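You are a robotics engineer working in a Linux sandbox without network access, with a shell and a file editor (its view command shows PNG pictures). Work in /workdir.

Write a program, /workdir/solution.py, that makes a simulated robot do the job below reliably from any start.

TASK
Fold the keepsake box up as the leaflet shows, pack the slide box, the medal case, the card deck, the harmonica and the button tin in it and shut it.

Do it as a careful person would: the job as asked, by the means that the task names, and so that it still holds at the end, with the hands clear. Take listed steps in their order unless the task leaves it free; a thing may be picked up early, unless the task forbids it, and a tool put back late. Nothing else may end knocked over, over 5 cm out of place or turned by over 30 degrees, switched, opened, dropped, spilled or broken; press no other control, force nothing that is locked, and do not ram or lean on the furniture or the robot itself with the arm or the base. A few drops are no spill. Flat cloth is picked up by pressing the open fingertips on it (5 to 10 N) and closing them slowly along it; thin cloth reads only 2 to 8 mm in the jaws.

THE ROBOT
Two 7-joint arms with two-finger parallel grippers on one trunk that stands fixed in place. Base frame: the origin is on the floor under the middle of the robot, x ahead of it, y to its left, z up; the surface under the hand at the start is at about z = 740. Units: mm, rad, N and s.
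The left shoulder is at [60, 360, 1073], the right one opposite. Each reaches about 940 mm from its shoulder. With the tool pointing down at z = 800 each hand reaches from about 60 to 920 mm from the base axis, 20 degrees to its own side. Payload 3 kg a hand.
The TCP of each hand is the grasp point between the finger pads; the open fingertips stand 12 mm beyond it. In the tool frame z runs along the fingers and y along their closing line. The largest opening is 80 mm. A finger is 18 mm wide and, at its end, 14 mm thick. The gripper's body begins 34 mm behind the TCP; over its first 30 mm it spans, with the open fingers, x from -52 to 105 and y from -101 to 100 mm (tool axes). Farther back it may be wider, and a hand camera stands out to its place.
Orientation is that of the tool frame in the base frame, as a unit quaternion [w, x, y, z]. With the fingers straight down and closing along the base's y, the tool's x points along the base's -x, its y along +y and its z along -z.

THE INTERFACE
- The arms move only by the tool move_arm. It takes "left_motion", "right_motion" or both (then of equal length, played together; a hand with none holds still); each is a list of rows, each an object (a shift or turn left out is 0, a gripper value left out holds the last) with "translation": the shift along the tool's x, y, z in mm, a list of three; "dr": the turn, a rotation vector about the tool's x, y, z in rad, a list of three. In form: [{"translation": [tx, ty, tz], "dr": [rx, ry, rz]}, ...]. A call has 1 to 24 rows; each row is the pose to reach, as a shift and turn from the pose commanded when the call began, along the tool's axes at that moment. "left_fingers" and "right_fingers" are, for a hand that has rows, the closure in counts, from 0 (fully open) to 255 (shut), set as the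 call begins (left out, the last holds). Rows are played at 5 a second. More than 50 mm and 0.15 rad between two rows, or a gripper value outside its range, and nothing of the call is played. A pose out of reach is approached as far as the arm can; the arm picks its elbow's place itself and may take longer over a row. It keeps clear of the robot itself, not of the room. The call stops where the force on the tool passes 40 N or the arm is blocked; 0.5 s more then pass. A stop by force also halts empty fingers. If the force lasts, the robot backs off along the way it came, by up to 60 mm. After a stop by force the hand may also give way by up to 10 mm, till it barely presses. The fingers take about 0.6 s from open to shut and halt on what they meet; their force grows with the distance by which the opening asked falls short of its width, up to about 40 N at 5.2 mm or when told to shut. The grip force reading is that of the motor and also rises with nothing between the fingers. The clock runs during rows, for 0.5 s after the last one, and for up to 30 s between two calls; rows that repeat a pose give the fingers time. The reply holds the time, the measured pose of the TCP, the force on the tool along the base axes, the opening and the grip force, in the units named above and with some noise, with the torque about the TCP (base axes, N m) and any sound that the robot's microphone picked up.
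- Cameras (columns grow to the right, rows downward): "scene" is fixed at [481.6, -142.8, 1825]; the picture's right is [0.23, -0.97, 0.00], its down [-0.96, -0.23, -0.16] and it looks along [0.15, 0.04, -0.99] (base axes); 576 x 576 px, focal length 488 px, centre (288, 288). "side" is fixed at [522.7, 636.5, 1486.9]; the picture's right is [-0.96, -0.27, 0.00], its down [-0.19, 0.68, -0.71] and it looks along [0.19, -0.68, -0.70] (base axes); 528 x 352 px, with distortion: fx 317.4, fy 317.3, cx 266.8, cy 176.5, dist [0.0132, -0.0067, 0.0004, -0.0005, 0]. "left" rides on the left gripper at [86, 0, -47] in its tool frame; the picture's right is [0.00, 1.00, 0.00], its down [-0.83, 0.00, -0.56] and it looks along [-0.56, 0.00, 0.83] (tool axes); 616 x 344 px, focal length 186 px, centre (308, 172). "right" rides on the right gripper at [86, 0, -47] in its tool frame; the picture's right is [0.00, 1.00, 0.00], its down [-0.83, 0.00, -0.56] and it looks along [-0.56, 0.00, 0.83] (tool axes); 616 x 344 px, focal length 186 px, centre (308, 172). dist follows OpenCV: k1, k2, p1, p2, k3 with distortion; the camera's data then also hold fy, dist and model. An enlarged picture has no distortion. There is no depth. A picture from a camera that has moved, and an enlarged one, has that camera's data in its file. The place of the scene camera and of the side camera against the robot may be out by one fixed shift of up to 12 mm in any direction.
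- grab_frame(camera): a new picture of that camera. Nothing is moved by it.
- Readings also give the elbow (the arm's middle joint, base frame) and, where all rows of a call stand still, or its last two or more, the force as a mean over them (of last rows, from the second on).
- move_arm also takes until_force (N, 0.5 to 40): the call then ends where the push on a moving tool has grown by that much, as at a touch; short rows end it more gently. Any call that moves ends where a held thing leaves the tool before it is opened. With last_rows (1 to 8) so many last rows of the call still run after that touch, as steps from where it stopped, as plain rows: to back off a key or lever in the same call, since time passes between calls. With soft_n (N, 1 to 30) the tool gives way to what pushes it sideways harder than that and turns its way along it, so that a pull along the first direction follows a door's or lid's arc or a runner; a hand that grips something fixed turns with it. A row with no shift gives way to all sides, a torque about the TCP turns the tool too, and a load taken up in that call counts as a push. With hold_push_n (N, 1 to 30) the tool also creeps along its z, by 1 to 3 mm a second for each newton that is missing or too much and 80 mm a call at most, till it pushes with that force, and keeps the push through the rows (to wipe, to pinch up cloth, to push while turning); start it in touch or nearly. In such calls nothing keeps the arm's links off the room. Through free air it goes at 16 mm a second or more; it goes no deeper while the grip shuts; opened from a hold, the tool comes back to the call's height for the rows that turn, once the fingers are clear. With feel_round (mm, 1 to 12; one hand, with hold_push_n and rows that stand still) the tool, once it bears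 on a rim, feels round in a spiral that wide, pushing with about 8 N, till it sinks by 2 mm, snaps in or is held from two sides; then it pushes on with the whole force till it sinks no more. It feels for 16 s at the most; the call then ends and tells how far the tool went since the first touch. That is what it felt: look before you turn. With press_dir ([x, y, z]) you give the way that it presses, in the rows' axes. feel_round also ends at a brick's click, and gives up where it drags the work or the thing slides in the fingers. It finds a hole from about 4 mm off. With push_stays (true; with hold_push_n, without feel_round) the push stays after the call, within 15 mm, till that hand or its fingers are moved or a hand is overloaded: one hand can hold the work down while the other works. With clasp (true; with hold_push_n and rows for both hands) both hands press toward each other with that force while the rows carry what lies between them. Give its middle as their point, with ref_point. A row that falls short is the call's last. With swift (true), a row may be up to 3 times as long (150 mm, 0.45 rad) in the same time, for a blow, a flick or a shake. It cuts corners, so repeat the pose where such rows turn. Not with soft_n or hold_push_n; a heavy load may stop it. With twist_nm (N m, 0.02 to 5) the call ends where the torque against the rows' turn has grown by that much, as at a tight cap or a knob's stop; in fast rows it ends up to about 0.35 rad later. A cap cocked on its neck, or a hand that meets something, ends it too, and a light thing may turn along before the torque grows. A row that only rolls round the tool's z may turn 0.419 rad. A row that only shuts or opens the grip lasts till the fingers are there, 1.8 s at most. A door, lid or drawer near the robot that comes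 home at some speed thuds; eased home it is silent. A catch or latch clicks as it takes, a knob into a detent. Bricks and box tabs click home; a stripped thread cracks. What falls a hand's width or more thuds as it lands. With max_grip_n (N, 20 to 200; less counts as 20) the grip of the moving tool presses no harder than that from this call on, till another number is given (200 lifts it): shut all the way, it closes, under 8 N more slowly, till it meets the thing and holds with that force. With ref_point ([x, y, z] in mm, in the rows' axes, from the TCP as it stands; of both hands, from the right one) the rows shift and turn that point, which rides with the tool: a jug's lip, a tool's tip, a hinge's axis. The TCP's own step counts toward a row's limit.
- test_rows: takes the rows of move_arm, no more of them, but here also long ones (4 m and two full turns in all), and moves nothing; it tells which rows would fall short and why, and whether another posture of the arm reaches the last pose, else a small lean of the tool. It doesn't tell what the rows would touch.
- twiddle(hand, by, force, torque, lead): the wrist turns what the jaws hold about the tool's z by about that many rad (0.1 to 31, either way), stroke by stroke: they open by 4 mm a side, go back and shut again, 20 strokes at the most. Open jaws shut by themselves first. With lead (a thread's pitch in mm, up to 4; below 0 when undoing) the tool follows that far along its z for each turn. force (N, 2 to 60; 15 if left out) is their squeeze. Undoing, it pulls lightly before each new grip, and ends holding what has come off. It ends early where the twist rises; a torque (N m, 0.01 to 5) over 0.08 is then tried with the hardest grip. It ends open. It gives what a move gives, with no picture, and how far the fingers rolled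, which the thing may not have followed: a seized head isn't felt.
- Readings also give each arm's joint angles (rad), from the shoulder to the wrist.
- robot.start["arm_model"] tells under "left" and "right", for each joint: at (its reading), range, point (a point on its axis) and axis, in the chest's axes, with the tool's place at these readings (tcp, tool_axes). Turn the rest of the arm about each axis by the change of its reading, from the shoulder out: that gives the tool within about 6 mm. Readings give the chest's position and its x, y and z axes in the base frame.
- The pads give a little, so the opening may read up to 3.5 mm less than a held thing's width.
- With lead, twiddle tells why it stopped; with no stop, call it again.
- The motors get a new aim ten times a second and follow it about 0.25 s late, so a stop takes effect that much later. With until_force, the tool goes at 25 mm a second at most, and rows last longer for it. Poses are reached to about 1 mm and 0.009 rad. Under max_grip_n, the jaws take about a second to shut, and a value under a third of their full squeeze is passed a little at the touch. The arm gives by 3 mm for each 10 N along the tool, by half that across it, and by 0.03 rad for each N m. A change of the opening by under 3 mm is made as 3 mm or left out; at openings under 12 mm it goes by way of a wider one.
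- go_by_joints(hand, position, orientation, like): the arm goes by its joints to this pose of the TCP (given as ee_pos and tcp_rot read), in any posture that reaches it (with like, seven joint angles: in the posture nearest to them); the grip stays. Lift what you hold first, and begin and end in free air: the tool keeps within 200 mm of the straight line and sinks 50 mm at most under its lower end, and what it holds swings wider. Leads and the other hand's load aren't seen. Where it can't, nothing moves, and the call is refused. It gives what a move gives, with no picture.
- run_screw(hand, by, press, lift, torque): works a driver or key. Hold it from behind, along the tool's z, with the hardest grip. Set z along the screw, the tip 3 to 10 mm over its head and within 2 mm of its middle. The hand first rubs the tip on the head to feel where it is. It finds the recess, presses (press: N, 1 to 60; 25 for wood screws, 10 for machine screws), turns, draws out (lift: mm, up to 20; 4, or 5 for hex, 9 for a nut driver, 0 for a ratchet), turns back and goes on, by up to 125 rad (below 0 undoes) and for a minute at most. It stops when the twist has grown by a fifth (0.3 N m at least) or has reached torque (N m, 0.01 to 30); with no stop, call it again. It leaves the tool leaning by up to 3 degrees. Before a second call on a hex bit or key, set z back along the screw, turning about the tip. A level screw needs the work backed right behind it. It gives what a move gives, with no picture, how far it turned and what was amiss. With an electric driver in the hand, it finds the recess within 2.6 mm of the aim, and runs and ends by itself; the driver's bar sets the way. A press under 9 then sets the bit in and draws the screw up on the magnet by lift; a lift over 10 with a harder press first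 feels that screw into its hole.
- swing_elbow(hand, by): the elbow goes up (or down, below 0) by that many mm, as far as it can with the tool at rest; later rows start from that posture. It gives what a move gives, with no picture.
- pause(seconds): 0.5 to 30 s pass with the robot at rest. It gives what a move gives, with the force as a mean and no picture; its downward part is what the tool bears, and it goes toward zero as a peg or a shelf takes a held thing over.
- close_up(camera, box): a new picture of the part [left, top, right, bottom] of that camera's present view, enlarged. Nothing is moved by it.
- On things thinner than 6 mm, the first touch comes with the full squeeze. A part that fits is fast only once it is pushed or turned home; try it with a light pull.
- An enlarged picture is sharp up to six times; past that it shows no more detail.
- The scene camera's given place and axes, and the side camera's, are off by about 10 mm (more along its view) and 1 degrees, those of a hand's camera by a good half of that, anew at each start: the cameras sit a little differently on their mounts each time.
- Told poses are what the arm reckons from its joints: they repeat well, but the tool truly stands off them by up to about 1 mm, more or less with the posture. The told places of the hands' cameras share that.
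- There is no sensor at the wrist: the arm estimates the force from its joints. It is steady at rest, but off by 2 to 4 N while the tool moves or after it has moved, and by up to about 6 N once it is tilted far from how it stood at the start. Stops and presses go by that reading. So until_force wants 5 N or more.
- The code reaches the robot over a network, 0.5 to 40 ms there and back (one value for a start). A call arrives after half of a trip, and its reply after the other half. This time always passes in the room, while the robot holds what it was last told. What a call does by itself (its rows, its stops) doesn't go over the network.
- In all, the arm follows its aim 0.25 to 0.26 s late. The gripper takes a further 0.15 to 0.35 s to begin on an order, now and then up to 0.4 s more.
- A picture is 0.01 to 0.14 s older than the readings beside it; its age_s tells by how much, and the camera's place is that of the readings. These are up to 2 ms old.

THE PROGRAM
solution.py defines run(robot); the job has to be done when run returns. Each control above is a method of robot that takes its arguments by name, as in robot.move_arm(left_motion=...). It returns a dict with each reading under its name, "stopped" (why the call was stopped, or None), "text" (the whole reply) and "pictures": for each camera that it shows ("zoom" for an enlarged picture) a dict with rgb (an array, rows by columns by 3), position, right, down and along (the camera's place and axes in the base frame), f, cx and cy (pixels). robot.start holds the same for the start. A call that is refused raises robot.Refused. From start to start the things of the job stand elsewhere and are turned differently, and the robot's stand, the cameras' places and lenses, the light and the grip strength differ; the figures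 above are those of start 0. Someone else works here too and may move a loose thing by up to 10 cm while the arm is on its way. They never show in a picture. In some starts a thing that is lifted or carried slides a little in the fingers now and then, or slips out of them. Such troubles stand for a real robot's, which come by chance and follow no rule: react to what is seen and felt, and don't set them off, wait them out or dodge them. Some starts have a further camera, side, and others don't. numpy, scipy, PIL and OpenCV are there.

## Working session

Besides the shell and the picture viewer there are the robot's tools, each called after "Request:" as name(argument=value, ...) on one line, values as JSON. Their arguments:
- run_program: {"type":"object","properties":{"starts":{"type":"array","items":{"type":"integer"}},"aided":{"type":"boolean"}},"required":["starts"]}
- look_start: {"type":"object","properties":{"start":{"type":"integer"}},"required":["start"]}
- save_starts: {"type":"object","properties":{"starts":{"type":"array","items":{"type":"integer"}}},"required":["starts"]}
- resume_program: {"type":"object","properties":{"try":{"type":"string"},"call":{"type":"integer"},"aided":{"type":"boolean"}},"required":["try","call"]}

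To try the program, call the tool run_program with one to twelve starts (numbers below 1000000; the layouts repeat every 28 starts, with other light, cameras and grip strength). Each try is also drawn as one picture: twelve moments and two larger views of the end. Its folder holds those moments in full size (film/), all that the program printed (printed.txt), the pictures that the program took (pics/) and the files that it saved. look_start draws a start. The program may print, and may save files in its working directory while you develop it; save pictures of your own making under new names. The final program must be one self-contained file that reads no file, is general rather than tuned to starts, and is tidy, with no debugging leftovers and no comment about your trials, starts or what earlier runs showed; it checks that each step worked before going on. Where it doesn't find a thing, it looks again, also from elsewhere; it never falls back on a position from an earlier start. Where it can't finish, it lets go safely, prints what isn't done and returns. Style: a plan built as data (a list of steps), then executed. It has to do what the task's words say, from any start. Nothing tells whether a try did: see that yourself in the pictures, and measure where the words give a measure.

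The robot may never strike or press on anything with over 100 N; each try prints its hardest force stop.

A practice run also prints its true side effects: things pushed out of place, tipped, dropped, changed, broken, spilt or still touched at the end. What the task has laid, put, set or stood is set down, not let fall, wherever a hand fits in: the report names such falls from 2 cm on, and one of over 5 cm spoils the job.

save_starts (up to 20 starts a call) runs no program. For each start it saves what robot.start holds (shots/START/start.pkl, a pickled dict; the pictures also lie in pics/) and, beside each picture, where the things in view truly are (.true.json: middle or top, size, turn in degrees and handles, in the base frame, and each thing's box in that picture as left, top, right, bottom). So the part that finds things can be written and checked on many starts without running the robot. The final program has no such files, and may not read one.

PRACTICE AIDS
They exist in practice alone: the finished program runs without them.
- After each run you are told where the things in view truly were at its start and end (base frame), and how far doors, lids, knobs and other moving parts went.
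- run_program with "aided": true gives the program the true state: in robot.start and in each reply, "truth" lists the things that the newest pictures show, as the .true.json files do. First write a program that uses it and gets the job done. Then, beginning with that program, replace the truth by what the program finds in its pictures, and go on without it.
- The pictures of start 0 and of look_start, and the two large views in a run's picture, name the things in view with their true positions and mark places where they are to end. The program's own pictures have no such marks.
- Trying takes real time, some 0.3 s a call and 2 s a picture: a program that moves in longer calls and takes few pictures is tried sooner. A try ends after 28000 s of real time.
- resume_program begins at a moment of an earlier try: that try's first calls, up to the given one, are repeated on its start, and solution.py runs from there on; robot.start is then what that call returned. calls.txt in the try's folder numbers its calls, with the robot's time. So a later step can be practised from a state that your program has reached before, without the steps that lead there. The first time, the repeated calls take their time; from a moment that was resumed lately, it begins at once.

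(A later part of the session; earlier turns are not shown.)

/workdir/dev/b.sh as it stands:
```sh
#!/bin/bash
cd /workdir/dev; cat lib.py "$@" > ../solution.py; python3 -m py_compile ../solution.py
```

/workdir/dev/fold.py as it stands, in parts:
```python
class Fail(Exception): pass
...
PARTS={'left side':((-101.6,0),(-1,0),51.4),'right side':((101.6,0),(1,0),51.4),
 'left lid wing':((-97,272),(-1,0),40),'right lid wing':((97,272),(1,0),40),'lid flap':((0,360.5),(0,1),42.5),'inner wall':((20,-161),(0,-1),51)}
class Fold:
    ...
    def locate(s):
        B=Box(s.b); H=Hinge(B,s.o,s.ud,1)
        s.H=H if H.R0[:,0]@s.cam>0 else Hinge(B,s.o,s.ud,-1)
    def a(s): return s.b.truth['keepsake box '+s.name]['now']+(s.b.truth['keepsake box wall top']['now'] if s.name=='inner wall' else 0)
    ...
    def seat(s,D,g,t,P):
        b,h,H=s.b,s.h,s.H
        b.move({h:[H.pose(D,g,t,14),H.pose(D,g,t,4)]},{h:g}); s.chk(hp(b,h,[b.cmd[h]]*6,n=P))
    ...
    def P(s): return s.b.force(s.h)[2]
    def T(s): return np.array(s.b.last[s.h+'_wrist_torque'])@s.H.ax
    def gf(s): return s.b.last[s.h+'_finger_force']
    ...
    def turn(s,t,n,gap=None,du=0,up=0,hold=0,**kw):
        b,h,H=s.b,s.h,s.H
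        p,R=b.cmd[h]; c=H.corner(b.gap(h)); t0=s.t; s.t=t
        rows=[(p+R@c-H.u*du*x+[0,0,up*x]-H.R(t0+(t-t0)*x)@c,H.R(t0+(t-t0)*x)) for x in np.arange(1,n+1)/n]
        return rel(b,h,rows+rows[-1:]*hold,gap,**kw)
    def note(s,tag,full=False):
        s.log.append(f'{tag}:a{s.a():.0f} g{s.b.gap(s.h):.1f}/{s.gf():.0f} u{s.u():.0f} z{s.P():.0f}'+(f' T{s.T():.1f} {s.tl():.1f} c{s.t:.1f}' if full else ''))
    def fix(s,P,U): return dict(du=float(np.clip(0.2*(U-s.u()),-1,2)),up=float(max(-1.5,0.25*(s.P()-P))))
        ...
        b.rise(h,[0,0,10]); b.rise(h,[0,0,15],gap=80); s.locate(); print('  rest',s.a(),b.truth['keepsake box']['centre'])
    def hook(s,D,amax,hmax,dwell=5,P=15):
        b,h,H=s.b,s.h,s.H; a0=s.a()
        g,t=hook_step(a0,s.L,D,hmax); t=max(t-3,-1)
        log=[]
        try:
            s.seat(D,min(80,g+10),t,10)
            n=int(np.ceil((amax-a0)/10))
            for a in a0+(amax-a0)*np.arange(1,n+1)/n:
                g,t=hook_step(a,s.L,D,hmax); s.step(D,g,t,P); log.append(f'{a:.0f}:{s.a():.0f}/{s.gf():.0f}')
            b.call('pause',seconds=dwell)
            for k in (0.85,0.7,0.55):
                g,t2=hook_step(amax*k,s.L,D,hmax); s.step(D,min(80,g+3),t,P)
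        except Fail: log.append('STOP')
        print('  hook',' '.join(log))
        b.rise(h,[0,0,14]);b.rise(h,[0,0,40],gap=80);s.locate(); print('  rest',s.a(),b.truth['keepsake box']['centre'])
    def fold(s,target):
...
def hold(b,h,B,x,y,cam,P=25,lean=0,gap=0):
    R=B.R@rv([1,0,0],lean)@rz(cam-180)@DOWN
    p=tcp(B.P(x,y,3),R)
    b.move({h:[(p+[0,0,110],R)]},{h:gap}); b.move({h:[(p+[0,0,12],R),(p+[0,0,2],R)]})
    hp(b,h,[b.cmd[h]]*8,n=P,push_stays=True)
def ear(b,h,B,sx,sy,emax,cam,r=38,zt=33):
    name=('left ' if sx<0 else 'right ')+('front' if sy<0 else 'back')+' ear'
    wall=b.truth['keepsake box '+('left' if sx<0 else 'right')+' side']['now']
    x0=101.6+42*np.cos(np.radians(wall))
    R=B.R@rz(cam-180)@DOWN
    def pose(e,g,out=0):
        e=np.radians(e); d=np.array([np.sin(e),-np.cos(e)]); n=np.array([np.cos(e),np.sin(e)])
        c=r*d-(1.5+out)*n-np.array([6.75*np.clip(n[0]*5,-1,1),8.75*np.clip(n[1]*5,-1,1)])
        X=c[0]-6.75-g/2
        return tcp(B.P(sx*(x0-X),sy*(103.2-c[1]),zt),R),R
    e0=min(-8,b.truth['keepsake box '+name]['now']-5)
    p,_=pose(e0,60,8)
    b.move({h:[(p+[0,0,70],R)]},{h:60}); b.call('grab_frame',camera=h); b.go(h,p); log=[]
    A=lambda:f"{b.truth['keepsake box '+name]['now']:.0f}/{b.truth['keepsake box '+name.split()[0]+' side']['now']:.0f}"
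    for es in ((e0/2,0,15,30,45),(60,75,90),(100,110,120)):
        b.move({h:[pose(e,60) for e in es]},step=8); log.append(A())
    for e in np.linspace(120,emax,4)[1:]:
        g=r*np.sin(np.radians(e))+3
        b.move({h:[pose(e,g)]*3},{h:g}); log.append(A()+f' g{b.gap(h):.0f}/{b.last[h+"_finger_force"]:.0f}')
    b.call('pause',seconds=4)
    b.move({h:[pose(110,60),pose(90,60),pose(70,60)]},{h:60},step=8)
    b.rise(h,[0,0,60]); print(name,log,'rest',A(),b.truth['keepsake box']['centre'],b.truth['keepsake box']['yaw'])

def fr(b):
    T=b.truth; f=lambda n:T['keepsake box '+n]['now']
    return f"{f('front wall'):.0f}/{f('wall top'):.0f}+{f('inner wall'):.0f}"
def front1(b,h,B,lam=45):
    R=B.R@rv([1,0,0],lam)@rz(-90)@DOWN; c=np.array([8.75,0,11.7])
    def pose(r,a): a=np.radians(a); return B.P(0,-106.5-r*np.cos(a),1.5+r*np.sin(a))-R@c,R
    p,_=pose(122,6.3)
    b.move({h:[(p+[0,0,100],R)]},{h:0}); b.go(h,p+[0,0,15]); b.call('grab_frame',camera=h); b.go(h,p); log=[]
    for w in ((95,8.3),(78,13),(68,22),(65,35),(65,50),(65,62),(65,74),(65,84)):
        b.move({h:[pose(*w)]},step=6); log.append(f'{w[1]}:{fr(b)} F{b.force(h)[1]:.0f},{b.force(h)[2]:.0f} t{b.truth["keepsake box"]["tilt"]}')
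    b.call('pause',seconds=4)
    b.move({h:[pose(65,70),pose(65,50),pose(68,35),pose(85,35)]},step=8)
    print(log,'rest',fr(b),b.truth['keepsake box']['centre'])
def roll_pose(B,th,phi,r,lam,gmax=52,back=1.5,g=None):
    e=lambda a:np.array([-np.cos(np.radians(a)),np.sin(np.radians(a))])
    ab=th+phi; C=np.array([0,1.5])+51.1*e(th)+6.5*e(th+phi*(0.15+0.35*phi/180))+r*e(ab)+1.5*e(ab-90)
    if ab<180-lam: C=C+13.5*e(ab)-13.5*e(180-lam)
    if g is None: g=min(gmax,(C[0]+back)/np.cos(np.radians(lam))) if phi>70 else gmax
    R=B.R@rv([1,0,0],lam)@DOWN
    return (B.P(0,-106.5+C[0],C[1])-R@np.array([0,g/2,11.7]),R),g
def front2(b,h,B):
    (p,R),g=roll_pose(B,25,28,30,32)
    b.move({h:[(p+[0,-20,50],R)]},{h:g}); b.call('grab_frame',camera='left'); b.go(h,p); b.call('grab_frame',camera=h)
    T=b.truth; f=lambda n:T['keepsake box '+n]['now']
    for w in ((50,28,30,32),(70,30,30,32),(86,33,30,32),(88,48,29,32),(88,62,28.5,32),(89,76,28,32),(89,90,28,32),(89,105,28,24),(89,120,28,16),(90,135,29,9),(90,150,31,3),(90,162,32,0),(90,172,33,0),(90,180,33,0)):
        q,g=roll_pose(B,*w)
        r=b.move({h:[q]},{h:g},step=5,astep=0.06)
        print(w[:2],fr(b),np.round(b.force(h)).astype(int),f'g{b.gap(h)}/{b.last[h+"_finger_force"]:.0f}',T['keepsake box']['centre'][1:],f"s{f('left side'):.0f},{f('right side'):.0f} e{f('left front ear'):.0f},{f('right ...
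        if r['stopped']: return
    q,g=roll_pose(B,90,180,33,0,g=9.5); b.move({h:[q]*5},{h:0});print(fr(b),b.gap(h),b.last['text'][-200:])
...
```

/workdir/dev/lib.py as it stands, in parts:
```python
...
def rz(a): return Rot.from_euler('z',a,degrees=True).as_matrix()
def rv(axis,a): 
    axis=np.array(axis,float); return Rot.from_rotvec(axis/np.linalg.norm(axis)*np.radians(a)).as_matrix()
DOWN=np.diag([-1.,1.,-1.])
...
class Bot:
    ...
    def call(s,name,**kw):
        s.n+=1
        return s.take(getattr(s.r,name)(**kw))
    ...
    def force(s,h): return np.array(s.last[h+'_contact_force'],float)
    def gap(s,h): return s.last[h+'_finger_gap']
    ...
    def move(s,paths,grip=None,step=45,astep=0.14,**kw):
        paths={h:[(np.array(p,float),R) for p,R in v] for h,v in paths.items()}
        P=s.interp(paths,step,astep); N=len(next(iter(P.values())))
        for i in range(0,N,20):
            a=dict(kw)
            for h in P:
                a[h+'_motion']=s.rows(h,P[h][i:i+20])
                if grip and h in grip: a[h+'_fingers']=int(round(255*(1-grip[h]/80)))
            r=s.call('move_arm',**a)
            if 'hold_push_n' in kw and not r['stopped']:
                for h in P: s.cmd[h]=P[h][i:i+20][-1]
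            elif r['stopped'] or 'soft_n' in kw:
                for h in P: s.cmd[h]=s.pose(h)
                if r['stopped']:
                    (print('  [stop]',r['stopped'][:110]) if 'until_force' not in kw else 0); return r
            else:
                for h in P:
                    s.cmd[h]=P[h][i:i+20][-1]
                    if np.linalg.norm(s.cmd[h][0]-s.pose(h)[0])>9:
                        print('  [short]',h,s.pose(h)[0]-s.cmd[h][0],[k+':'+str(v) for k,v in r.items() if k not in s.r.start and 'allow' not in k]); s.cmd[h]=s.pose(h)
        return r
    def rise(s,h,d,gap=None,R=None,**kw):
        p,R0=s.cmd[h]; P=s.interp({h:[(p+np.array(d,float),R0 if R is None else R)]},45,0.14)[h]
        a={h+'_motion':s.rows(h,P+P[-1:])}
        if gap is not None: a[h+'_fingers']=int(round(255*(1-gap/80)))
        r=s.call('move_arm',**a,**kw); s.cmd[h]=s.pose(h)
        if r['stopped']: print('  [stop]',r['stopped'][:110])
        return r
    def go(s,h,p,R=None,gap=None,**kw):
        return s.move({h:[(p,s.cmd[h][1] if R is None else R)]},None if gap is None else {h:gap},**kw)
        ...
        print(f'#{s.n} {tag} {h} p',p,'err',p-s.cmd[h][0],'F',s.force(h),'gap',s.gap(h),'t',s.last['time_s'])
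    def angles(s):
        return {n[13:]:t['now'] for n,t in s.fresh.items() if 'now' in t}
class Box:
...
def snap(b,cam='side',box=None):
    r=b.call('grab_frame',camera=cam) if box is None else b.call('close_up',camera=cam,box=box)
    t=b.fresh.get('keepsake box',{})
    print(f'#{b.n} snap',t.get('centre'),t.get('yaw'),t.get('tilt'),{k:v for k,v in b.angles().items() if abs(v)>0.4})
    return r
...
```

View /workdir/runs/047_start10/film.png

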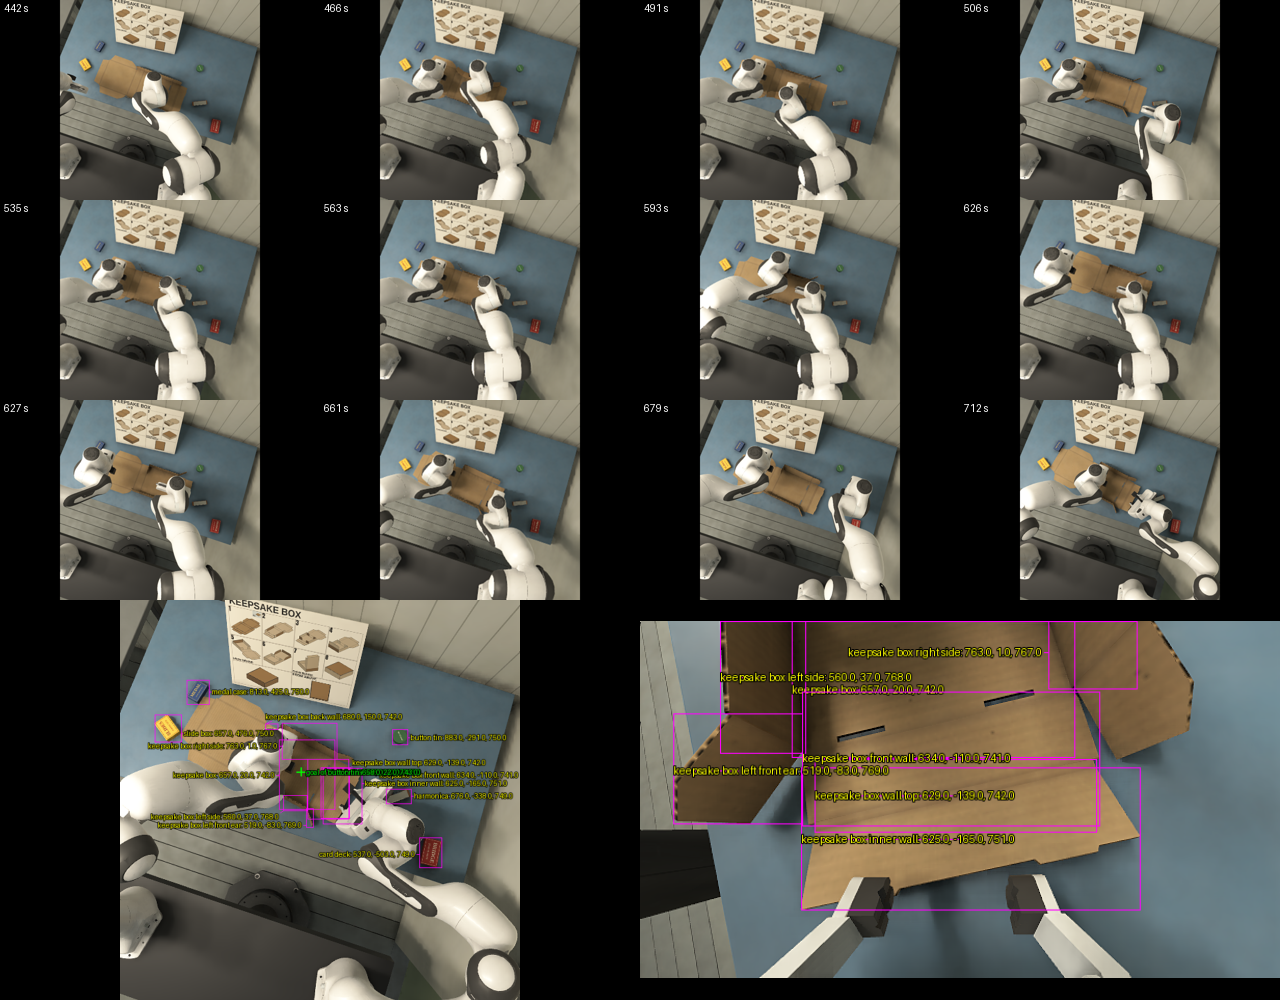

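```bash
cd /workdir && python3 - <<'E'
s=open('dev/lib.py').read()
s=s.replace("""if np.linalg.norm(s.cmd[h][0]-s.pose(h)[0])>9:""","""if any(k.startswith(h) and 'out of reach' in k for k in r):""")
s=s.replace("""(print('  [stop]',r['stopped'][:110]) if 'until_force' not in kw else 0); return r""","""if 'until_force' in kw: return r
                    print('  [stop]',s.n,r['stopped'][:110])
                    if s.strict: raise Fail()
                    return r""").replace("s.n=0\n","s.n=0; s.strict=True\n")
open('dev/lib.py','w').write(s)
s=open('dev/fold.py').read()
i=s.index('def ear('); j=s.index('def fr(b)')
s=s[:i]+'''def ear(b,h,B,sx,sy,emax,cam=180,r=42,zt=20,lean=20):
    side='keepsake box '+('left' if sx<0 else 'right'); name=side+(' front' if sy<0 else ' back')+' ear'
    R=B.R@rv([1,0,0],-sy*lean)@rz(cam-180)@DOWN
    k=np.sign((B.R.T@R[:,1])[1])*-sy; corner=np.array([0,k*13.5,11.7])
    def pose(e,out=0):
        e=np.radians(e); d=np.array([np.sin(e),-np.cos(e)]); n=np.array([np.cos(e),np.sin(e)])
        c=(r if e>0 else 30)*d-(1.5+out)*n-np.array([8.75*np.clip(n[0]*5,-1,1),0])
        if e<0: c[0]=57*d[0]-1.5-8.75-out
        return B.P(sx*(101.6-c[0]),sy*(103.2-c[1]),zt)-R@corner,R
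    e0=min(-8,b.truth[name]['now']-5); p,_=pose(e0,6)
    b.move({h:[(p+[0,0,70],R)]},{h:0}); b.call('grab_frame',camera=h); b.go(h,p); log=[]
    A=lambda:f"{b.truth[name]['now']:.0f}/{b.truth[side+' side']['now']:.0f}:{np.linalg.norm(b.force(h)):.0f}"
    for es in ((e0/2,1),(10,20),(30,45),(60,75,90),(105,120,135),(emax,)):
        b.move({h:[pose(e) for e in es]},step=8); log.append(A())
    b.call('pause',seconds=4)
    b.move({h:[pose(e) for e in (130,110,90,75)]},step=8)
    b.rise(h,[0,0,60]); print(name[13:],' '.join(log),'rest',A(),b.truth['keepsake box']['centre'],b.truth['keepsake box']['yaw'])

'''+s[j:]
open('dev/fold.py','w').write(s)
E
grep -n "grab_frame" runs/047_start10/calls.txt | sed -n '/^3[2-9]/p' | head; sed -n 355,368p runs/047_start10/calls.txt
```

```text
324:324 502.6 s grab_frame
327:327 506.4 s grab_frame
329:329 507.8 s grab_frame
374:374 581.5 s grab_frame
376:376 584.0 s grab_frame
388:388 605.3 s grab_frame
355 549.7 s move_arm
356 550.8 s move_arm
357 551.9 s move_arm
358 558.0 s move_arm
359 559.4 s move_arm
360 560.7 s move_arm
361 562.0 s move_arm
362 563.1 s move_arm
363 564.2 s move_arm
364 565.4 s move_arm
365 569.9 s pause
366 572.0 s move_arm
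367 572.9 s move_arm
368 573.8 s move_arm
```

```bash
cd /workdir && cat > dev/e15.py <<'E'
def run(robot):
    b=Bot(robot); b.k=2.5; h='right'
    b.call('grab_frame',camera='left'); B=Box(b)
    for sx in (1,-1): ear(b,'left',B,sx,1,152)
    b.go('left',B.P(0,260,160)); b.rise('right',[0,0,110]); b.call('grab_frame',camera='scene'); B=Box(b)
    hold(b,'left',B,0,220,90)
    b.call('grab_frame',camera='right')
    for sx in (1,-1): ear(b,'right',B,sx,-1,145)
    b.go('right',B.P(0,-300,160)); b.rise('left',[0,0,110]); b.call('grab_frame',camera='scene'); B=Box(b); print('CALL',b.n)
    hold(b,'left',B,0,85,90,P=28)
    front1(b,'right',B); print('CALL',b.n)
    b.rise(h,[0,-40,70])
    front2(b,h,B); snap(b,'right')
E
dev/b.sh fold.py e15.py
```

```text
(no output)
```

Request:
resume_program(try="047_start10", call=374, aided=true)

```text
start 10: the program crashed; ended at 582 s after 1 calls; force stops 0; side effects: keep box front is still touched; picture: runs/048_start10/film.png
truly, at the start (base frame, mm): keepsake box middle [622.0, -43.0, 741.0], turned -4.0 degrees; slide box middle [656.0, 464.0, 750.0], turned 52.0 degrees; keepsake box inside top [622.0, -42.0, 743.0], turned -4.0 degrees; medal case middle [811.0, 419.0, 750.0], turned -10.0 degrees; card deck middle [537.0, -503.0, 749.0], turned -175.0 degrees; harmonica middle [652.0, -360.0, 749.0], turned 114.0 degrees; button tin middle [883.0, -291.0, 750.0], turned -138.0 degrees; keepsake box inner wall middle [607.0, -232.0, 741.0], turned to 0.0 degrees (shut 90.0, open 0.0); keepsake box left front ear middle [485.0, -166.0, 741.0], turned to -0.0 degrees (shut 90.0, open 0.0); keepsake box wall top middle [610.0, -204.0, 741.0], turned to -0.0 degrees (shut 90.0, open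 0.0); keepsake box left back ear middle [505.0, 97.0, 741.0], turned to 0.0 degrees (shut 90.0, open 0.0); keepsake box back wall middle [632.0, 88.0, 741.0], turned to -0.0 degrees (shut 90.0, open 0.0); keepsake box front wall middle [612.0, -175.0, 741.0], turned to -0.0 degrees (shut 90.0, open 0.0); keepsake box left lid wing middle [524.0, 227.0, 741.0], turned to 0.0 degrees (shut 90.0, open 0.0); keepsake box lid middle [641.0, 215.0, 741.0], turned to 0.0 degrees (shut 90.0, open 0.0); keepsake box left side middle [495.0, -34.0, 741.0], turned to 0.0 degrees (shut 90.0, open 0.0)
truly, at the end (base frame, mm): keepsake box middle [636.0, -16.0, 742.0], turned 0.0 degrees; slide box middle [656.0, 464.0, 750.0], turned 52.0 degrees; keepsake box inside top [636.0, -14.0, 743.0], turned 0.0 degrees; medal case middle [811.0, 419.0, 750.0], turned -10.0 degrees; card deck middle [537.0, -503.0, 749.0], turned -175.0 degrees; harmonica middle [652.0, -360.0, 749.0], turned 114.0 degrees; button tin middle [883.0, -291.0, 750.0], turned -138.0 degrees; keepsake box front wall middle [635.0, -148.0, 741.0], turned to -0.0 degrees (shut 90.0, open 0.0); keepsake box wall top middle [635.0, -177.0, 741.0], turned to 0.3 degrees (shut 90.0, open 0.0); keepsake box inner wall middle [635.0, -204.0, 751.0], turned to 21.4 degrees (shut 90.0, open 0.0); keepsake box right front ear middle [754.0, -143.0, 769.0], turned to -40.1 degrees (shut 90.0, open 0.0); keepsake box left front ear middle [517.0, -141.0, 769.0], turned to -41.1 degrees (shut 90.0, open 0.0); keepsake box lid middle [638.0, 243.0, 741.0], turned to 0.0 degrees (shut 90.0, open 0.0); keepsake box back wall middle [637.0, 116.0, 742.0], turned to -0.0 degrees (shut 90.0, open 0.0); keepsake box right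 side middle [736.0, -17.0, 767.0], turned to 94.9 degrees (shut 90.0, open 0.0); keepsake box left side middle [537.0, -15.0, 767.0], turned to 95.6 degrees (shut 90.0, open 0.0)
truly, parts that move: keepsake box inner wall turns from 90 (shut) to 0 (open) degrees: 0 at the start, 0 to 44.9 on the way, 21.4 at the end; keepsake box left front ear turns from 90 (shut) to 0 (open) degrees: -0 at the start, -41.1 to -0 on the way, -41.1 at the end; keepsake box wall top turns from 90 (shut) to 0 (open) degrees: -0 at the start, -0 to 13.5 on the way, 0.3 at the end; keepsake box left back ear turns from 90 (shut) to 0 (open) degrees: 0 at the start, -41.4 to 0 on the way, -41.4 at the end; keepsake box back wall turns from 90 (shut) to 0 (open) degrees: -0 at the start, -0 to -0 on the way, -0 at the end; keepsake box front wall turns from 90 (shut) to 0 (open) degrees: -0 at the start, -0 to 0.1 on the way, -0 at the end; keepsake box left lid wing turns from 90 (shut) to 0 (open) degrees: 0 at the start, 0 to 0.1 on the way, 0.1 at the end; keepsake box lid turns from 90 (shut) to 0 (open) degrees: 0 at the start, 0 to 0 on the way, 0 at the end
Traceback (most recent call last):
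  File "solution.py", line 304, in run
    for sx in (1,-1): ear(b,'left',B,sx,1,152)
                      ~~~^^^^^^^^^^^^^^^^^^^^^
  File "solution.py", line 245, in ear
    e0=min(-8,b.truth[name]['now']-5); p,_=pose(e0,6)
              ~~~~~~~^^^^^^
KeyError: 'keepsake box right back ear'
```

```bash
cd /workdir && python3 - <<'E'
s=open('dev/fold.py').read()
s=s.replace("e0=min(-8,b.truth[name]['now']-5); p,_=pose(e0,6)","e0=-46; p,_=pose(e0,6)")
s=s.replace("""{b.truth[name]['now']:.0f}/{b.truth[side+' side']['now']:.0f}""","""{b.A(name):.0f}/{b.A(side+' side'):.0f}""")
s=s.replace("f=lambda n:T['keepsake box '+n]['now']","f=b.A")
open('dev/fold.py','w').write(s)
s=open('dev/lib.py').read()
s=s.replace("    def angles(s):","    def A(s,n): return s.truth.get(n if n.startswith('keep') else 'keepsake box '+n,{}).get('now',float('nan'))\n    def angles(s):")
open('dev/lib.py','w').write(s)
E
dev/b.sh fold.py e15.py
```

```text
(no output)
```

Request:
resume_program(try="047_start10", call=374, aided=true)

```text
start 10: the program crashed; ended at 690 s after 69 calls; force stops 1, the hardest at 43 N; side effects: keep box is still touched; picture: runs/049_start10/film.png
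truly, at the start (base frame, mm): keepsake box middle [622.0, -43.0, 741.0], turned -4.0 degrees; slide box middle [656.0, 464.0, 750.0], turned 52.0 degrees; keepsake box inside top [622.0, -42.0, 743.0], turned -4.0 degrees; medal case middle [811.0, 419.0, 750.0], turned -10.0 degrees; card deck middle [537.0, -503.0, 749.0], turned -175.0 degrees; harmonica middle [652.0, -360.0, 749.0], turned 114.0 degrees; button tin middle [883.0, -291.0, 750.0], turned -138.0 degrees; keepsake box inner wall middle [607.0, -232.0, 741.0], turned to 0.0 degrees (shut 90.0, open 0.0); keepsake box left front ear middle [485.0, -166.0, 741.0], turned to -0.0 degrees (shut 90.0, open 0.0); keepsake box wall top middle [610.0, -204.0, 741.0], turned to -0.0 degrees (shut 90.0, open 0.0); keepsake box left back ear middle [505.0, 97.0, 741.0], turned to 0.0 degrees (shut 90.0, open 0.0); keepsake box back wall middle [632.0, 88.0, 741.0], turned to -0.0 degrees (shut 90.0, open 0.0); keepsake box front wall middle [612.0, -175.0, 741.0], turned to -0.0 degrees (shut 90.0, open 0.0); keepsake box left lid wing middle [524.0, 227.0, 741.0], turned to 0.0 degrees (shut 90.0, open 0.0); keepsake box lid middle [641.0, 215.0, 741.0], turned to 0.0 degrees (shut 90.0, open 0.0); keepsake box left side middle [495.0, -34.0, 741.0], turned to 0.0 degrees (shut 90.0, open 0.0)
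truly, at the end (base frame, mm): keepsake box middle [639.0, -9.0, 741.0], turned 0.0 degrees; slide box middle [656.0, 464.0, 750.0], turned 52.0 degrees; keepsake box inside top [639.0, -7.0, 743.0], turned 0.0 degrees; medal case middle [811.0, 419.0, 750.0], turned -10.0 degrees; card deck middle [537.0, -503.0, 749.0], turned -175.0 degrees; harmonica middle [654.0, -339.0, 749.0], turned 113.0 degrees; button tin middle [883.0, -291.0, 750.0], turned -138.0 degrees; keepsake box inner wall middle [638.0, -196.0, 752.0], turned to 22.7 degrees (shut 90.0, open 0.0); keepsake box back wall middle [640.0, 123.0, 742.0], turned to 0.0 degrees (shut 90.0, open 0.0); keepsake box wall top middle [638.0, -170.0, 742.0], turned to 1.2 degrees (shut 90.0, open 0.0); keepsake box right back ear middle [714.0, 95.0, 768.0], turned to 86.5 degrees (shut 90.0, open 0.0); keepsake box left back ear middle [566.0, 95.0, 768.0], turned to 88.7 degrees (shut 90.0, open 0.0); keepsake box front wall middle [638.0, -141.0, 742.0], turned to 0.1 degrees (shut 90.0, open 0.0); keepsake box right front ear middle [712.0, -117.0, 768.0], turned to 82.5 degrees (shut 90.0, open 0.0); keepsake box right side middle [742.0, -10.0, 767.0], turned to 87.4 degrees (shut 90.0, open 0.0); keepsake box left side middle [537.0, -9.0, 767.0], turned to 88.9 degrees (shut 90.0, open 0.0)
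truly, parts that move: keepsake box inner wall turns from 90 (shut) to 0 (open) degrees: 0 at the start, 0 to 28.9 on the way, 22.7 at the end; keepsake box left front ear turns from 90 (shut) to 0 (open) degrees: -0 at the start, -41.1 to 147.3 on the way, 84.6 at the end; keepsake box wall top turns from 90 (shut) to 0 (open) degrees: -0 at the start, -0 to 1.2 on the way, 1.2 at the end; keepsake box left back ear turns from 90 (shut) to 0 (open) degrees: 0 at the start, -41.3 to 153.6 on the way, 88.7 at the end; keepsake box back wall turns from 90 (shut) to 0 (open) degrees: -0 at the start, -0.6 to 0.1 on the way, 0 at the end; keepsake box front wall turns from 90 (shut) to 0 (open) degrees: -0 at the start, -0 to 0.1 on the way, 0.1 at the end; keepsake box left lid wing turns from 90 (shut) to 0 (open) degrees: 0 at the start, 0 to 0.1 on the way, 0.1 at the end; keepsake box lid turns from 90 (shut) to 0 (open) degrees: 0 at the start, 0 to 0.5 on the way, -0 at the end
right back ear 1/95:1 20/95:2 44/95:1 90/92:3 135/91:2 150/89:3 rest 87/88:2 [637.0, -16.0, 742.0] 0.0
left back ear -2/96:2 16/96:1 41/96:5 92/92:2 137/92:2 154/90:1 rest 89/89:1 [637.0, -16.0, 742.0] 0.0
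right front ear 5/88:2 22/88:4 45/88:2 90/90:1 134/88:1 144/88:1 rest 83/87:1 [636.0, -16.0, 742.0] -1.0
left front ear 1/89:1 19/89:1 45/89:1 92/91:1 137/90:2 147/90:2 rest 85/89:2 [636.0, -16.0, 742.0] -1.0
CALL 59
  [stop] 69 stopped in row 3 (right hand): the force on the tool passed its limit at 43 N (the readings are from after the
Traceback (most recent call last):
  File "solution.py", line 312, in run
    front1(b,'right',B); print('CALL',b.n)
    ~~~~~~^^^^^^^^^^^^^
  File "solution.py", line 264, in front1
    b.move({h:[pose(*w)]},step=6); log.append(f'{w[1]}:{fr(b)} F{b.force(h)[1]:.0f},{b.force(h)[2]:.0f} t{b.truth["keepsake box"]["tilt"]}')
    ~~~~~~^^^^^^^^^^^^^^^^^^^^^^^
  File "solution.py", line 59, in move
    if s.strict: raise Fail()
                 ^^^^^^^^^^^^
<run_path>.Fail
```

```bash
cd /workdir
python3 - <<'E'
s=open('dev/fold.py').read()
i=s.index('def front1('); j=s.index('def roll_pose')
s=s[:i]+'''def front1(b,h,B,lam=32):
    R=B.R@rv([1,0,0],lam)@rz(-90)@DOWN; c=np.array([8.75,0,11.7])
    def pose(r,a): a=np.radians(a); return B.P(0,-106.5-r*np.cos(a),1.5+r*np.sin(a))-R@c,R
    p,_=pose(100,9)
    b.move({h:[(p+[0,0,100],R)]},{h:0}); b.go(h,p+[0,0,15]); b.call('grab_frame',camera=h); b.go(h,p); log=[]
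    for w in ((85,11),(75,16),(68,24),(65,35),(65,50),(65,62),(65,74),(65,84)):
        b.move({h:[pose(*w)]},step=6); log.append(f'{w[1]}:{fr(b)} F{b.force(h)[1]:.0f},{b.force(h)[2]:.0f}')
    b.call('pause',seconds=4)
    b.move({h:[pose(65,70),pose(65,50),pose(68,35),pose(85,35)]},step=8)
    print(log,'rest',fr(b),b.truth['keepsake box']['centre'])
'''+s[j:]
s=s.replace("'inner wall':((20,-161)","'inner wall':((0,-161)")
s=s.replace("for w in ((50,28,30,32),(70,30,30,32),(86,33,30,32),(88,48,29,32),","for w in ((50,45,30,32),(70,46,30,32),(86,48,30,32),").replace("roll_pose(B,25,28,30,32)","roll_pose(B,25,45,30,32)")
open('dev/fold.py','w').write(s)
E
cat > dev/e16.py <<'E'
def run(robot):
    b=Bot(robot); b.k=2.5; h='right'
    b.call('grab_frame',camera='scene'); B=Box(b)
    F=Fold(b,h,'inner wall',[-1,0,0])
    b.move({h:[F.H.pose(38,80,0,110)]},{h:80}); b.call('grab_frame',camera=h);F.locate()
    F.hook(41,90,20,dwell=3); print(fr(b))
    b.rise(h,[0,-100,60]); B=Box(b)
    hold(b,'left',B,0,85,90,P=28)
    front1(b,'right',B); print('CALL',b.n)
    b.rise(h,[0,-40,70])
    front2(b,h,B); snap(b,'right')
E
dev/b.sh fold.py e16.py
```

```text
(no output)
```

Request:
resume_program(try="049_start10", call=433, aided=true)

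```text
start 10: the program ran to its end; ended at 745 s after 51 calls; force stops 1, the hardest at 40 N; side effects: keep box is still touched; picture: runs/050_start10/film.png
truly, at the start (base frame, mm): keepsake box middle [622.0, -43.0, 741.0], turned -4.0 degrees; slide box middle [656.0, 464.0, 750.0], turned 52.0 degrees; keepsake box inside top [622.0, -42.0, 743.0], turned -4.0 degrees; medal case middle [811.0, 419.0, 750.0], turned -10.0 degrees; card deck middle [537.0, -503.0, 749.0], turned -175.0 degrees; harmonica middle [652.0, -360.0, 749.0], turned 114.0 degrees; button tin middle [883.0, -291.0, 750.0], turned -138.0 degrees; keepsake box inner wall middle [607.0, -232.0, 741.0], turned to 0.0 degrees (shut 90.0, open 0.0); keepsake box left front ear middle [485.0, -166.0, 741.0], turned to -0.0 degrees (shut 90.0, open 0.0); keepsake box wall top middle [610.0, -204.0, 741.0], turned to -0.0 degrees (shut 90.0, open 0.0); keepsake box left back ear middle [505.0, 97.0, 741.0], turned to 0.0 degrees (shut 90.0, open 0.0); keepsake box back wall middle [632.0, 88.0, 741.0], turned to -0.0 degrees (shut 90.0, open 0.0); keepsake box front wall middle [612.0, -175.0, 741.0], turned to -0.0 degrees (shut 90.0, open 0.0); keepsake box left lid wing middle [524.0, 227.0, 741.0], turned to 0.0 degrees (shut 90.0, open 0.0); keepsake box lid middle [641.0, 215.0, 741.0], turned to 0.0 degrees (shut 90.0, open 0.0); keepsake box left side middle [495.0, -34.0, 741.0], turned to 0.0 degrees (shut 90.0, open 0.0)
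truly, at the end (base frame, mm): keepsake box middle [639.0, 16.0, 741.0], turned -1.0 degrees; slide box middle [656.0, 467.0, 750.0], turned 52.0 degrees; keepsake box inside top [639.0, 18.0, 743.0], turned -1.0 degrees; medal case middle [811.0, 419.0, 750.0], turned -10.0 degrees; card deck middle [537.0, -503.0, 749.0], turned -175.0 degrees; harmonica middle [652.0, -360.0, 749.0], turned 114.0 degrees; button tin middle [883.0, -291.0, 750.0], turned -138.0 degrees; keepsake box front wall middle [638.0, -116.0, 742.0], turned to 0.2 degrees (shut 90.0, open 0.0); keepsake box back wall middle [641.0, 148.0, 741.0], turned to 0.0 degrees (shut 90.0, open 0.0); keepsake box wall top middle [638.0, -145.0, 742.0], turned to -1.6 degrees (shut 90.0, open 0.0); keepsake box left front ear middle [565.0, -90.0, 768.0], turned to 84.1 degrees (shut 90.0, open 0.0); keepsake box right front ear middle [712.0, -92.0, 768.0], turned to 82.1 degrees (shut 90.0, open 0.0); keepsake box left back ear middle [567.0, 122.0, 768.0], turned to 85.8 degrees (shut 90.0, open 0.0); keepsake box right back ear middle [715.0, 120.0, 768.0], turned to 86.2 degrees (shut 90.0, open 0.0); keepsake box inner wall middle [638.0, -173.0, 748.0], turned to 16.8 degrees (shut 90.0, open 0.0); keepsake box left side middle [537.0, 17.0, 767.0], turned to 88.9 degrees (shut 90.0, open 0.0)
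truly, parts that move: keepsake box inner wall turns from 90 (shut) to 0 (open) degrees: 0 at the start, 0 to 39.2 on the way, 16.8 at the end; keepsake box left front ear turns from 90 (shut) to 0 (open) degrees: -0 at the start, -41.1 to 147.3 on the way, 84.1 at the end; keepsake box wall top turns from 90 (shut) to 0 (open) degrees: -0 at the start, -3 to 4.5 on the way, -1.6 at the end; keepsake box left back ear turns from 90 (shut) to 0 (open) degrees: 0 at the start, -41.3 to 153.6 on the way, 85.8 at the end; keepsake box back wall turns from 90 (shut) to 0 (open) degrees: -0 at the start, -0.6 to 0.1 on the way, 0 at the end; keepsake box front wall turns from 90 (shut) to 0 (open) degrees: -0 at the start, -0 to 0.3 on the way, 0.2 at the end; keepsake box left lid wing turns from 90 (shut) to 0 (open) degrees: 0 at the start, 0 to 0.1 on the way, 0.1 at the end; keepsake box lid turns from 90 (shut) to 0 (open) degrees: 0 at the start, 0 to 0.5 on the way, -0 at the end
  [stop] 11 stopped in row 1 (right hand): the force on the tool passed its limit at 40 N (the readings are from after the
  hook 31:27/4 41:35/8 51:44/8 61:29/0 70:35/4 STOP
  rest 23.9 [637.0, 16.0, 742.0]
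-0/1+23
['11:0/-3+13 F-15,3', '16:0/-2+17 F1,0', '24:0/-2+17 F2,1', '35:0/-2+17 F1,-1', '50:0/-2+17 F2,-1', '62:0/-2+17 F1,-1', '74:0/-2+17 F1,-1', '84:0/-2+17 F1,-2'] rest 0/-2+17 [639.0, 16.0, 741.0]
CALL 31
(50, 45) 0/-2+17 [ 1  1 -1] g52.4/0 [16.0, 741.0] s89,87 e84,82 []
(70, 46) 0/-2+17 [ 0  2 -1] g52.4/0 [16.0, 741.0] s89,87 e84,82 []
(86, 48) 0/-2+17 [ 1  2 -1] g52.4/0 [16.0, 741.0] s89,87 e84,82 []
(88, 62) 0/-2+17 [ 0  2 -1] g52.4/0 [16.0, 741.0] s89,87 e84,82 []
(89, 76) 0/-2+17 [ 2  2 -2] g34.3/0 [16.0, 741.0] s89,87 e84,82 []
(89, 90) 0/-2+17 [ 2  2 -1] g37.3/0 [16.0, 741.0] s89,87 e84,82 []
(89, 105) 0/-2+17 [2 0 0] g34.3/0 [16.0, 741.0] s89,87 e84,82 []
(89, 120) 0/-2+17 [-1  0 -1] g31.3/0 [16.0, 741.0] s89,87 e84,82 []
(90, 135) 0/-2+17 [1 0 0] g28.4/0 [16.0, 741.0] s89,87 e84,82 []
(90, 150) 0/-2+17 [0 0 0] g24.3/0 [16.0, 741.0] s89,87 e84,82 []
(90, 162) 0/-2+17 [0 1 0] g19.2/0 [16.0, 741.0] s89,87 e84,82 []
(90, 172) 0/-2+17 [ 0  1 -1] g14.3/0 [16.0, 741.0] s89,87 e84,82 []
(90, 180) 0/-2+17 [-1  1 -1] g8.6/0 [16.0, 741.0] s89,87 e84,82 []
0/-2+17 0.0 ints allow a turn about the tool's z of: [0.698, -4.712]
chest position: [-0.6, 0.1, 1072.8]
chest axes: [[1.0, 0.0, 0.0006], [0.0, 1.0, 0.0], [-0.0006, 0.0, 1.0]]
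stops so far: 5, the hardest at 45 N
#51 snap [639.0, 16.0, 741.0] -1.0 0 {'wall top': -1.6, 'left front ear': 84.1, 'right front ear': 82.1, 'left back ear': 85.8, 'right back ear': 86.2, 'inner wall': 16.8, 'left side': 88.9, 'right side': 87.4}
```

```bash
cd /workdir && python3 - <<'E'
s=open('dev/fold.py').read()
s=s.replace("    def hook(s,","""    def lift2(s,P=25,F=8):
        b,h,H=s.b,s.h,s.H; a0=s.a(); L=s.L
        e=L*np.cos(np.radians(a0))+0.5; D=min(93.5-e-5,50)
        w=D-13.5+e; s.t=-1.6; s.log=[]
        try:
            s.seat(D,min(80,w+5),s.t,6)
            s.turn(s.t,2,gap=w-2,du=1,hold=2)
            s.turn(s.t,3,up=0.27*(s.P()-P+2),hold=1)
            g=b.gap(h)-12/b.k
            s.turn(1,4,gap=g,**s.fix(P,4)); s.note('s')
            hs=min(L*np.sin(np.radians(a0)),17); D=b.gap(h)+13.5-e
            def width(t):
                t=np.radians(t); c=hs+D*np.sin(t); return D*np.cos(t)+np.sqrt(max(L*L-c*c,0))
            for t in (7,12,16,20,23,26,28,30):
                want=b.gap(h)+width(t)-width(s.t)-F/b.k
                if want<g-0.7: g=min(want,g-3)
                s.turn(t,max(2,int((t-s.t)/1.5+1)),gap=g,**s.fix(P,3)); s.note(t)
            for k in range(4):
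                if s.gf()>12: break
                g=min(g-3,b.gap(h)-5); s.turn(s.t,3,gap=g,**s.fix(P,2)); s.note('c')
            b.call('pause',seconds=3)
            s.turn(s.t,3,gap=max(b.gap(h),g+3))
        except Fail: s.note('STOP')
        print(s.name,' |'.join(s.log))
        b.rise(h,[0,0,10]); b.rise(h,[0,0,25],gap=80); s.locate(); print('  rest',s.a(),b.truth['keepsake box']['centre'])
    def hook(s,""")
s=s.replace("p,_=pose(100,9)","p,_=pose(110,5.2)").replace("((85,11),(75,16),(68,24),(65,35)","((90,6.5),(76,8.5),(67,13),(65,22),(65,35)")
open('dev/fold.py','w').write(s)
E
sed -i 's/F.hook(41,90,20,dwell=3)/F.lift2()/' dev/e16.py; dev/b.sh fold.py e16.py
```

```text
(no output)
```

Request:
resume_program(try="049_start10", call=433, aided=true)

```text
start 10: the program ran to its end; ended at 763 s after 63 calls; force stops 0; side effects: keep box is still touched; picture: runs/051_start10/film.png
truly, at the start (base frame, mm): keepsake box middle [622.0, -43.0, 741.0], turned -4.0 degrees; slide box middle [656.0, 464.0, 750.0], turned 52.0 degrees; keepsake box inside top [622.0, -42.0, 743.0], turned -4.0 degrees; medal case middle [811.0, 419.0, 750.0], turned -10.0 degrees; card deck middle [537.0, -503.0, 749.0], turned -175.0 degrees; harmonica middle [652.0, -360.0, 749.0], turned 114.0 degrees; button tin middle [883.0, -291.0, 750.0], turned -138.0 degrees; keepsake box inner wall middle [607.0, -232.0, 741.0], turned to 0.0 degrees (shut 90.0, open 0.0); keepsake box left front ear middle [485.0, -166.0, 741.0], turned to -0.0 degrees (shut 90.0, open 0.0); keepsake box wall top middle [610.0, -204.0, 741.0], turned to -0.0 degrees (shut 90.0, open 0.0); keepsake box left back ear middle [505.0, 97.0, 741.0], turned to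 0.0 degrees (shut 90.0, open 0.0); keepsake box back wall middle [632.0, 88.0, 741.0], turned to -0.0 degrees (shut 90.0, open 0.0); keepsake box front wall middle [612.0, -175.0, 741.0], turned to -0.0 degrees (shut 90.0, open 0.0); keepsake box left lid wing middle [524.0, 227.0, 741.0], turned to 0.0 degrees (shut 90.0, open 0.0); keepsake box lid middle [641.0, 215.0, 741.0], turned to 0.0 degrees (shut 90.0, open 0.0); keepsake box left side middle [495.0, -34.0, 741.0], turned to 0.0 degrees (shut 90.0, open 0.0)
truly, at the end (base frame, mm): keepsake box middle [636.0, -9.0, 741.0], turned 0.0 degrees; slide box middle [656.0, 464.0, 750.0], turned 52.0 degrees; keepsake box inside top [636.0, -7.0, 743.0], turned 0.0 degrees; medal case middle [811.0, 419.0, 750.0], turned -10.0 degrees; card deck middle [537.0, -503.0, 749.0], turned -175.0 degrees; harmonica middle [652.0, -360.0, 749.0], turned 114.0 degrees; button tin middle [883.0, -291.0, 750.0], turned -138.0 degrees; keepsake box front wall middle [635.0, -141.0, 741.0], turned to -0.0 degrees (shut 90.0, open 0.0); keepsake box back wall middle [637.0, 123.0, 741.0], turned to 0.0 degrees (shut 90.0, open 0.0); keepsake box wall top middle [635.0, -170.0, 742.0], turned to 0.9 degrees (shut 90.0, open 0.0); keepsake box left front ear middle [562.0, -115.0, 768.0], turned to 84.2 degrees (shut 90.0, open 0.0); keepsake box right front ear middle [709.0, -117.0, 768.0], turned to 82.2 degrees (shut 90.0, open 0.0); keepsake box inner wall middle [634.0, -186.0, 763.0], turned to 58.0 degrees (shut 90.0, open 0.0); keepsake box left back ear middle [563.0, 96.0, 768.0], turned to 88.4 degrees (shut 90.0, open 0.0); keepsake box right back ear middle [711.0, 96.0, 768.0], turned to 86.2 degrees (shut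 90.0, open 0.0); keepsake box left side middle [534.0, -8.0, 767.0], turned to 88.9 degrees (shut 90.0, open 0.0)
truly, parts that move: keepsake box inner wall turns from 90 (shut) to 0 (open) degrees: 0 at the start, 0 to 126.5 on the way, 58 at the end; keepsake box left front ear turns from 90 (shut) to 0 (open) degrees: -0 at the start, -0 to 84.6 on the way, 84.2 at the end; keepsake box wall top turns from 90 (shut) to 0 (open) degrees: -0 at the start, -0 to 15.3 on the way, 0.9 at the end; keepsake box left back ear turns from 90 (shut) to 0 (open) degrees: 0 at the start, 0 to 88.8 on the way, 88.4 at the end; keepsake box back wall turns from 90 (shut) to 0 (open) degrees: -0 at the start, -0.1 to -0 on the way, 0 at the end; keepsake box front wall turns from 90 (shut) to 0 (open) degrees: -0 at the start, -0.2 to 3.6 on the way, -0 at the end; keepsake box left lid wing turns from 90 (shut) to 0 (open) degrees: 0 at the start, 0 to 0.1 on the way, 0.1 at the end; keepsake box lid turns from 90 (shut) to 0 (open) degrees: 0 at the start, 0 to 0.1 on the way, -0 at the end
inner wall s:a26 g68.0/1 u0 z16 |7:a37 g63.2/1 u0 z18 |12:a48 g58.6/1 u-1 z16 |16:a57 g53.7/0 u-1 z18 |20:a68 g49.1/1 u-4 z18 |23:a78 g44.6/1 u-2 z21 |26:a88 g39.7/0 u-3 z21 |28:a96 g35.9/0 u-4 z21 |30:a104 g31.9/0 u-3 z23 |c:a111 g27.3/1 u-4 z21 |c:a118 g22.4/0 u-3 z22 |c:a126 g19.7/5 u-6 z20 |c:a138 g16.2/4 u-4 z23
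  rest 75.39999999999999 [635.0, -2.0, 742.0]
0/4+72
['6.5:0/2+65 F1,-2', '8.5:0/2+65 F0,-1', '13:1/2+66 F0,-2', '22:4/4+81 F0,-2', '35:3/6+94 F-0,-1', '50:3/7+102 F-0,-0', '62:3/7+102 F0,0', '74:1/3+72 F1,-1', '84:1/3+72 F2,-1'] rest -0/1+54 [635.0, -9.0, 741.0]
CALL 43
(50, 45) -0/1+57 [ 2  0 -1] g52.4/0 [-9.0, 741.0] s89,87 e84,82 []
(70, 46) -0/1+57 [ 1  0 -2] g52.4/0 [-9.0, 741.0] s89,87 e84,82 []
(86, 48) -0/1+57 [1 3 0] g52.4/0 [-9.0, 741.0] s89,87 e84,82 []
(88, 62) -0/1+57 [-1  2  0] g52.4/0 [-9.0, 741.0] s89,87 e84,82 []
(89, 76) -0/1+57 [-1  1  0] g34.6/0 [-9.0, 741.0] s89,87 e84,82 []
(89, 90) -0/1+58 [-1  1  0] g37.5/0 [-9.0, 741.0] s89,87 e84,82 []
(89, 105) -0/1+58 [0 1 0] g34.6/0 [-9.0, 741.0] s89,87 e84,82 []
(89, 120) -0/1+58 [ 1  1 -1] g31.6/0 [-9.0, 741.0] s89,87 e84,82 []
(90, 135) -0/1+58 [1 0 0] g28.6/0 [-9.0, 741.0] s89,87 e84,82 []
(90, 150) -0/1+58 [0 0 0] g24.6/0 [-9.0, 741.0] s89,87 e84,82 []
(90, 162) -0/1+58 [ 1  0 -1] g19.4/0 [-9.0, 741.0] s89,87 e84,82 []
(90, 172) -0/1+58 [ 1  1 -1] g14.6/0 [-9.0, 741.0] s89,87 e84,82 []
(90, 180) -0/1+58 [ 1  1 -1] g8.9/0 [-9.0, 741.0] s89,87 e84,82 []
-0/1+58 0.0 nts allow a turn about the tool's z of: [0.873, -4.538]
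chest position: [-0.6, -0.1, 1072.9]
chest axes: [[1.0, 0.0, 0.0006], [0.0, 1.0, 0.0], [-0.0006, 0.0, 1.0]]
stops so far: 4, the hardest at 45 N
#63 snap [636.0, -9.0, 741.0] 0.0 0 {'wall top': 0.9, 'left front ear': 84.2, 'right front ear': 82.2, 'inner wall': 58.0, 'left back ear': 88.4, 'right back ear': 86.2, 'left side': 88.9}
```

```bash
cd /workdir
cat >> dev/fold.py <<'E'
def front1b(b,h,B,psi0,r=30):
    e=lambda a:np.array([0,-np.cos(np.radians(a)),np.sin(np.radians(a))])
    def pose(th,psi,up=0): return B.P(*(np.array([0,-106.5,1.5])+57.6*e(th)+(r+up)*e(psi))),B.R@rv([1,0,0],90-psi)@DOWN
    p,R=pose(0,psi0,45)
    b.move({h:[(p+[0,0,40],R),(p,R)]},{h:50}); b.call('grab_frame',camera=h); b.move({h:[pose(0,psi0)]})
    b.move({h:[pose(0,psi0)]*5},{h:0}); log=[f'g{b.gap(h)} {fr(b)}']
    for th in (10,25,45,65,80,88):
        b.move({h:[pose(th,psi0+(102-psi0)*th/88)]},step=4); log.append(f'{th}:{fr(b)} F{b.force(h)[1]:.0f},{b.force(h)[2]:.0f}')
    b.call('pause',seconds=4)
    b.move({h:[pose(th,psi0+(102-psi0)*th/88) for th in (75,62)]},step=5)
    b.move({h:[b.cmd[h]]*4},{h:40}); b.rise(h,[0,0,50])
    print(log,'rest',fr(b),b.truth['keepsake box']['centre'])
E
cat > dev/e17.py <<'E'
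def run(robot):
    b=Bot(robot); b.k=2.5; h='right'
    b.call('grab_frame',camera='scene'); B=Box(b); print(fr(b))
    front1b(b,h,B,b.A('inner wall')+b.A('wall top')); print('CALL',b.n)
    b.rise(h,[0,-60,10])
    front2(b,h,B); snap(b,'right')
E
dev/b.sh fold.py e17.py; sed -n 452,466p runs/051_start10/calls.txt
```

```text
452 700.2 s move_arm
453 701.5 s move_arm
454 705.0 s pause
455 707.4 s move_arm
456 708.4 s move_arm
457 709.8 s move_arm
458 711.1 s move_arm
459 712.2 s move_arm
460 713.5 s move_arm
461 715.7 s move_arm
462 719.8 s move_arm
463 720.7 s move_arm
464 720.7 s grab_frame
465 721.4 s move_arm
466 722.9 s move_arm
```

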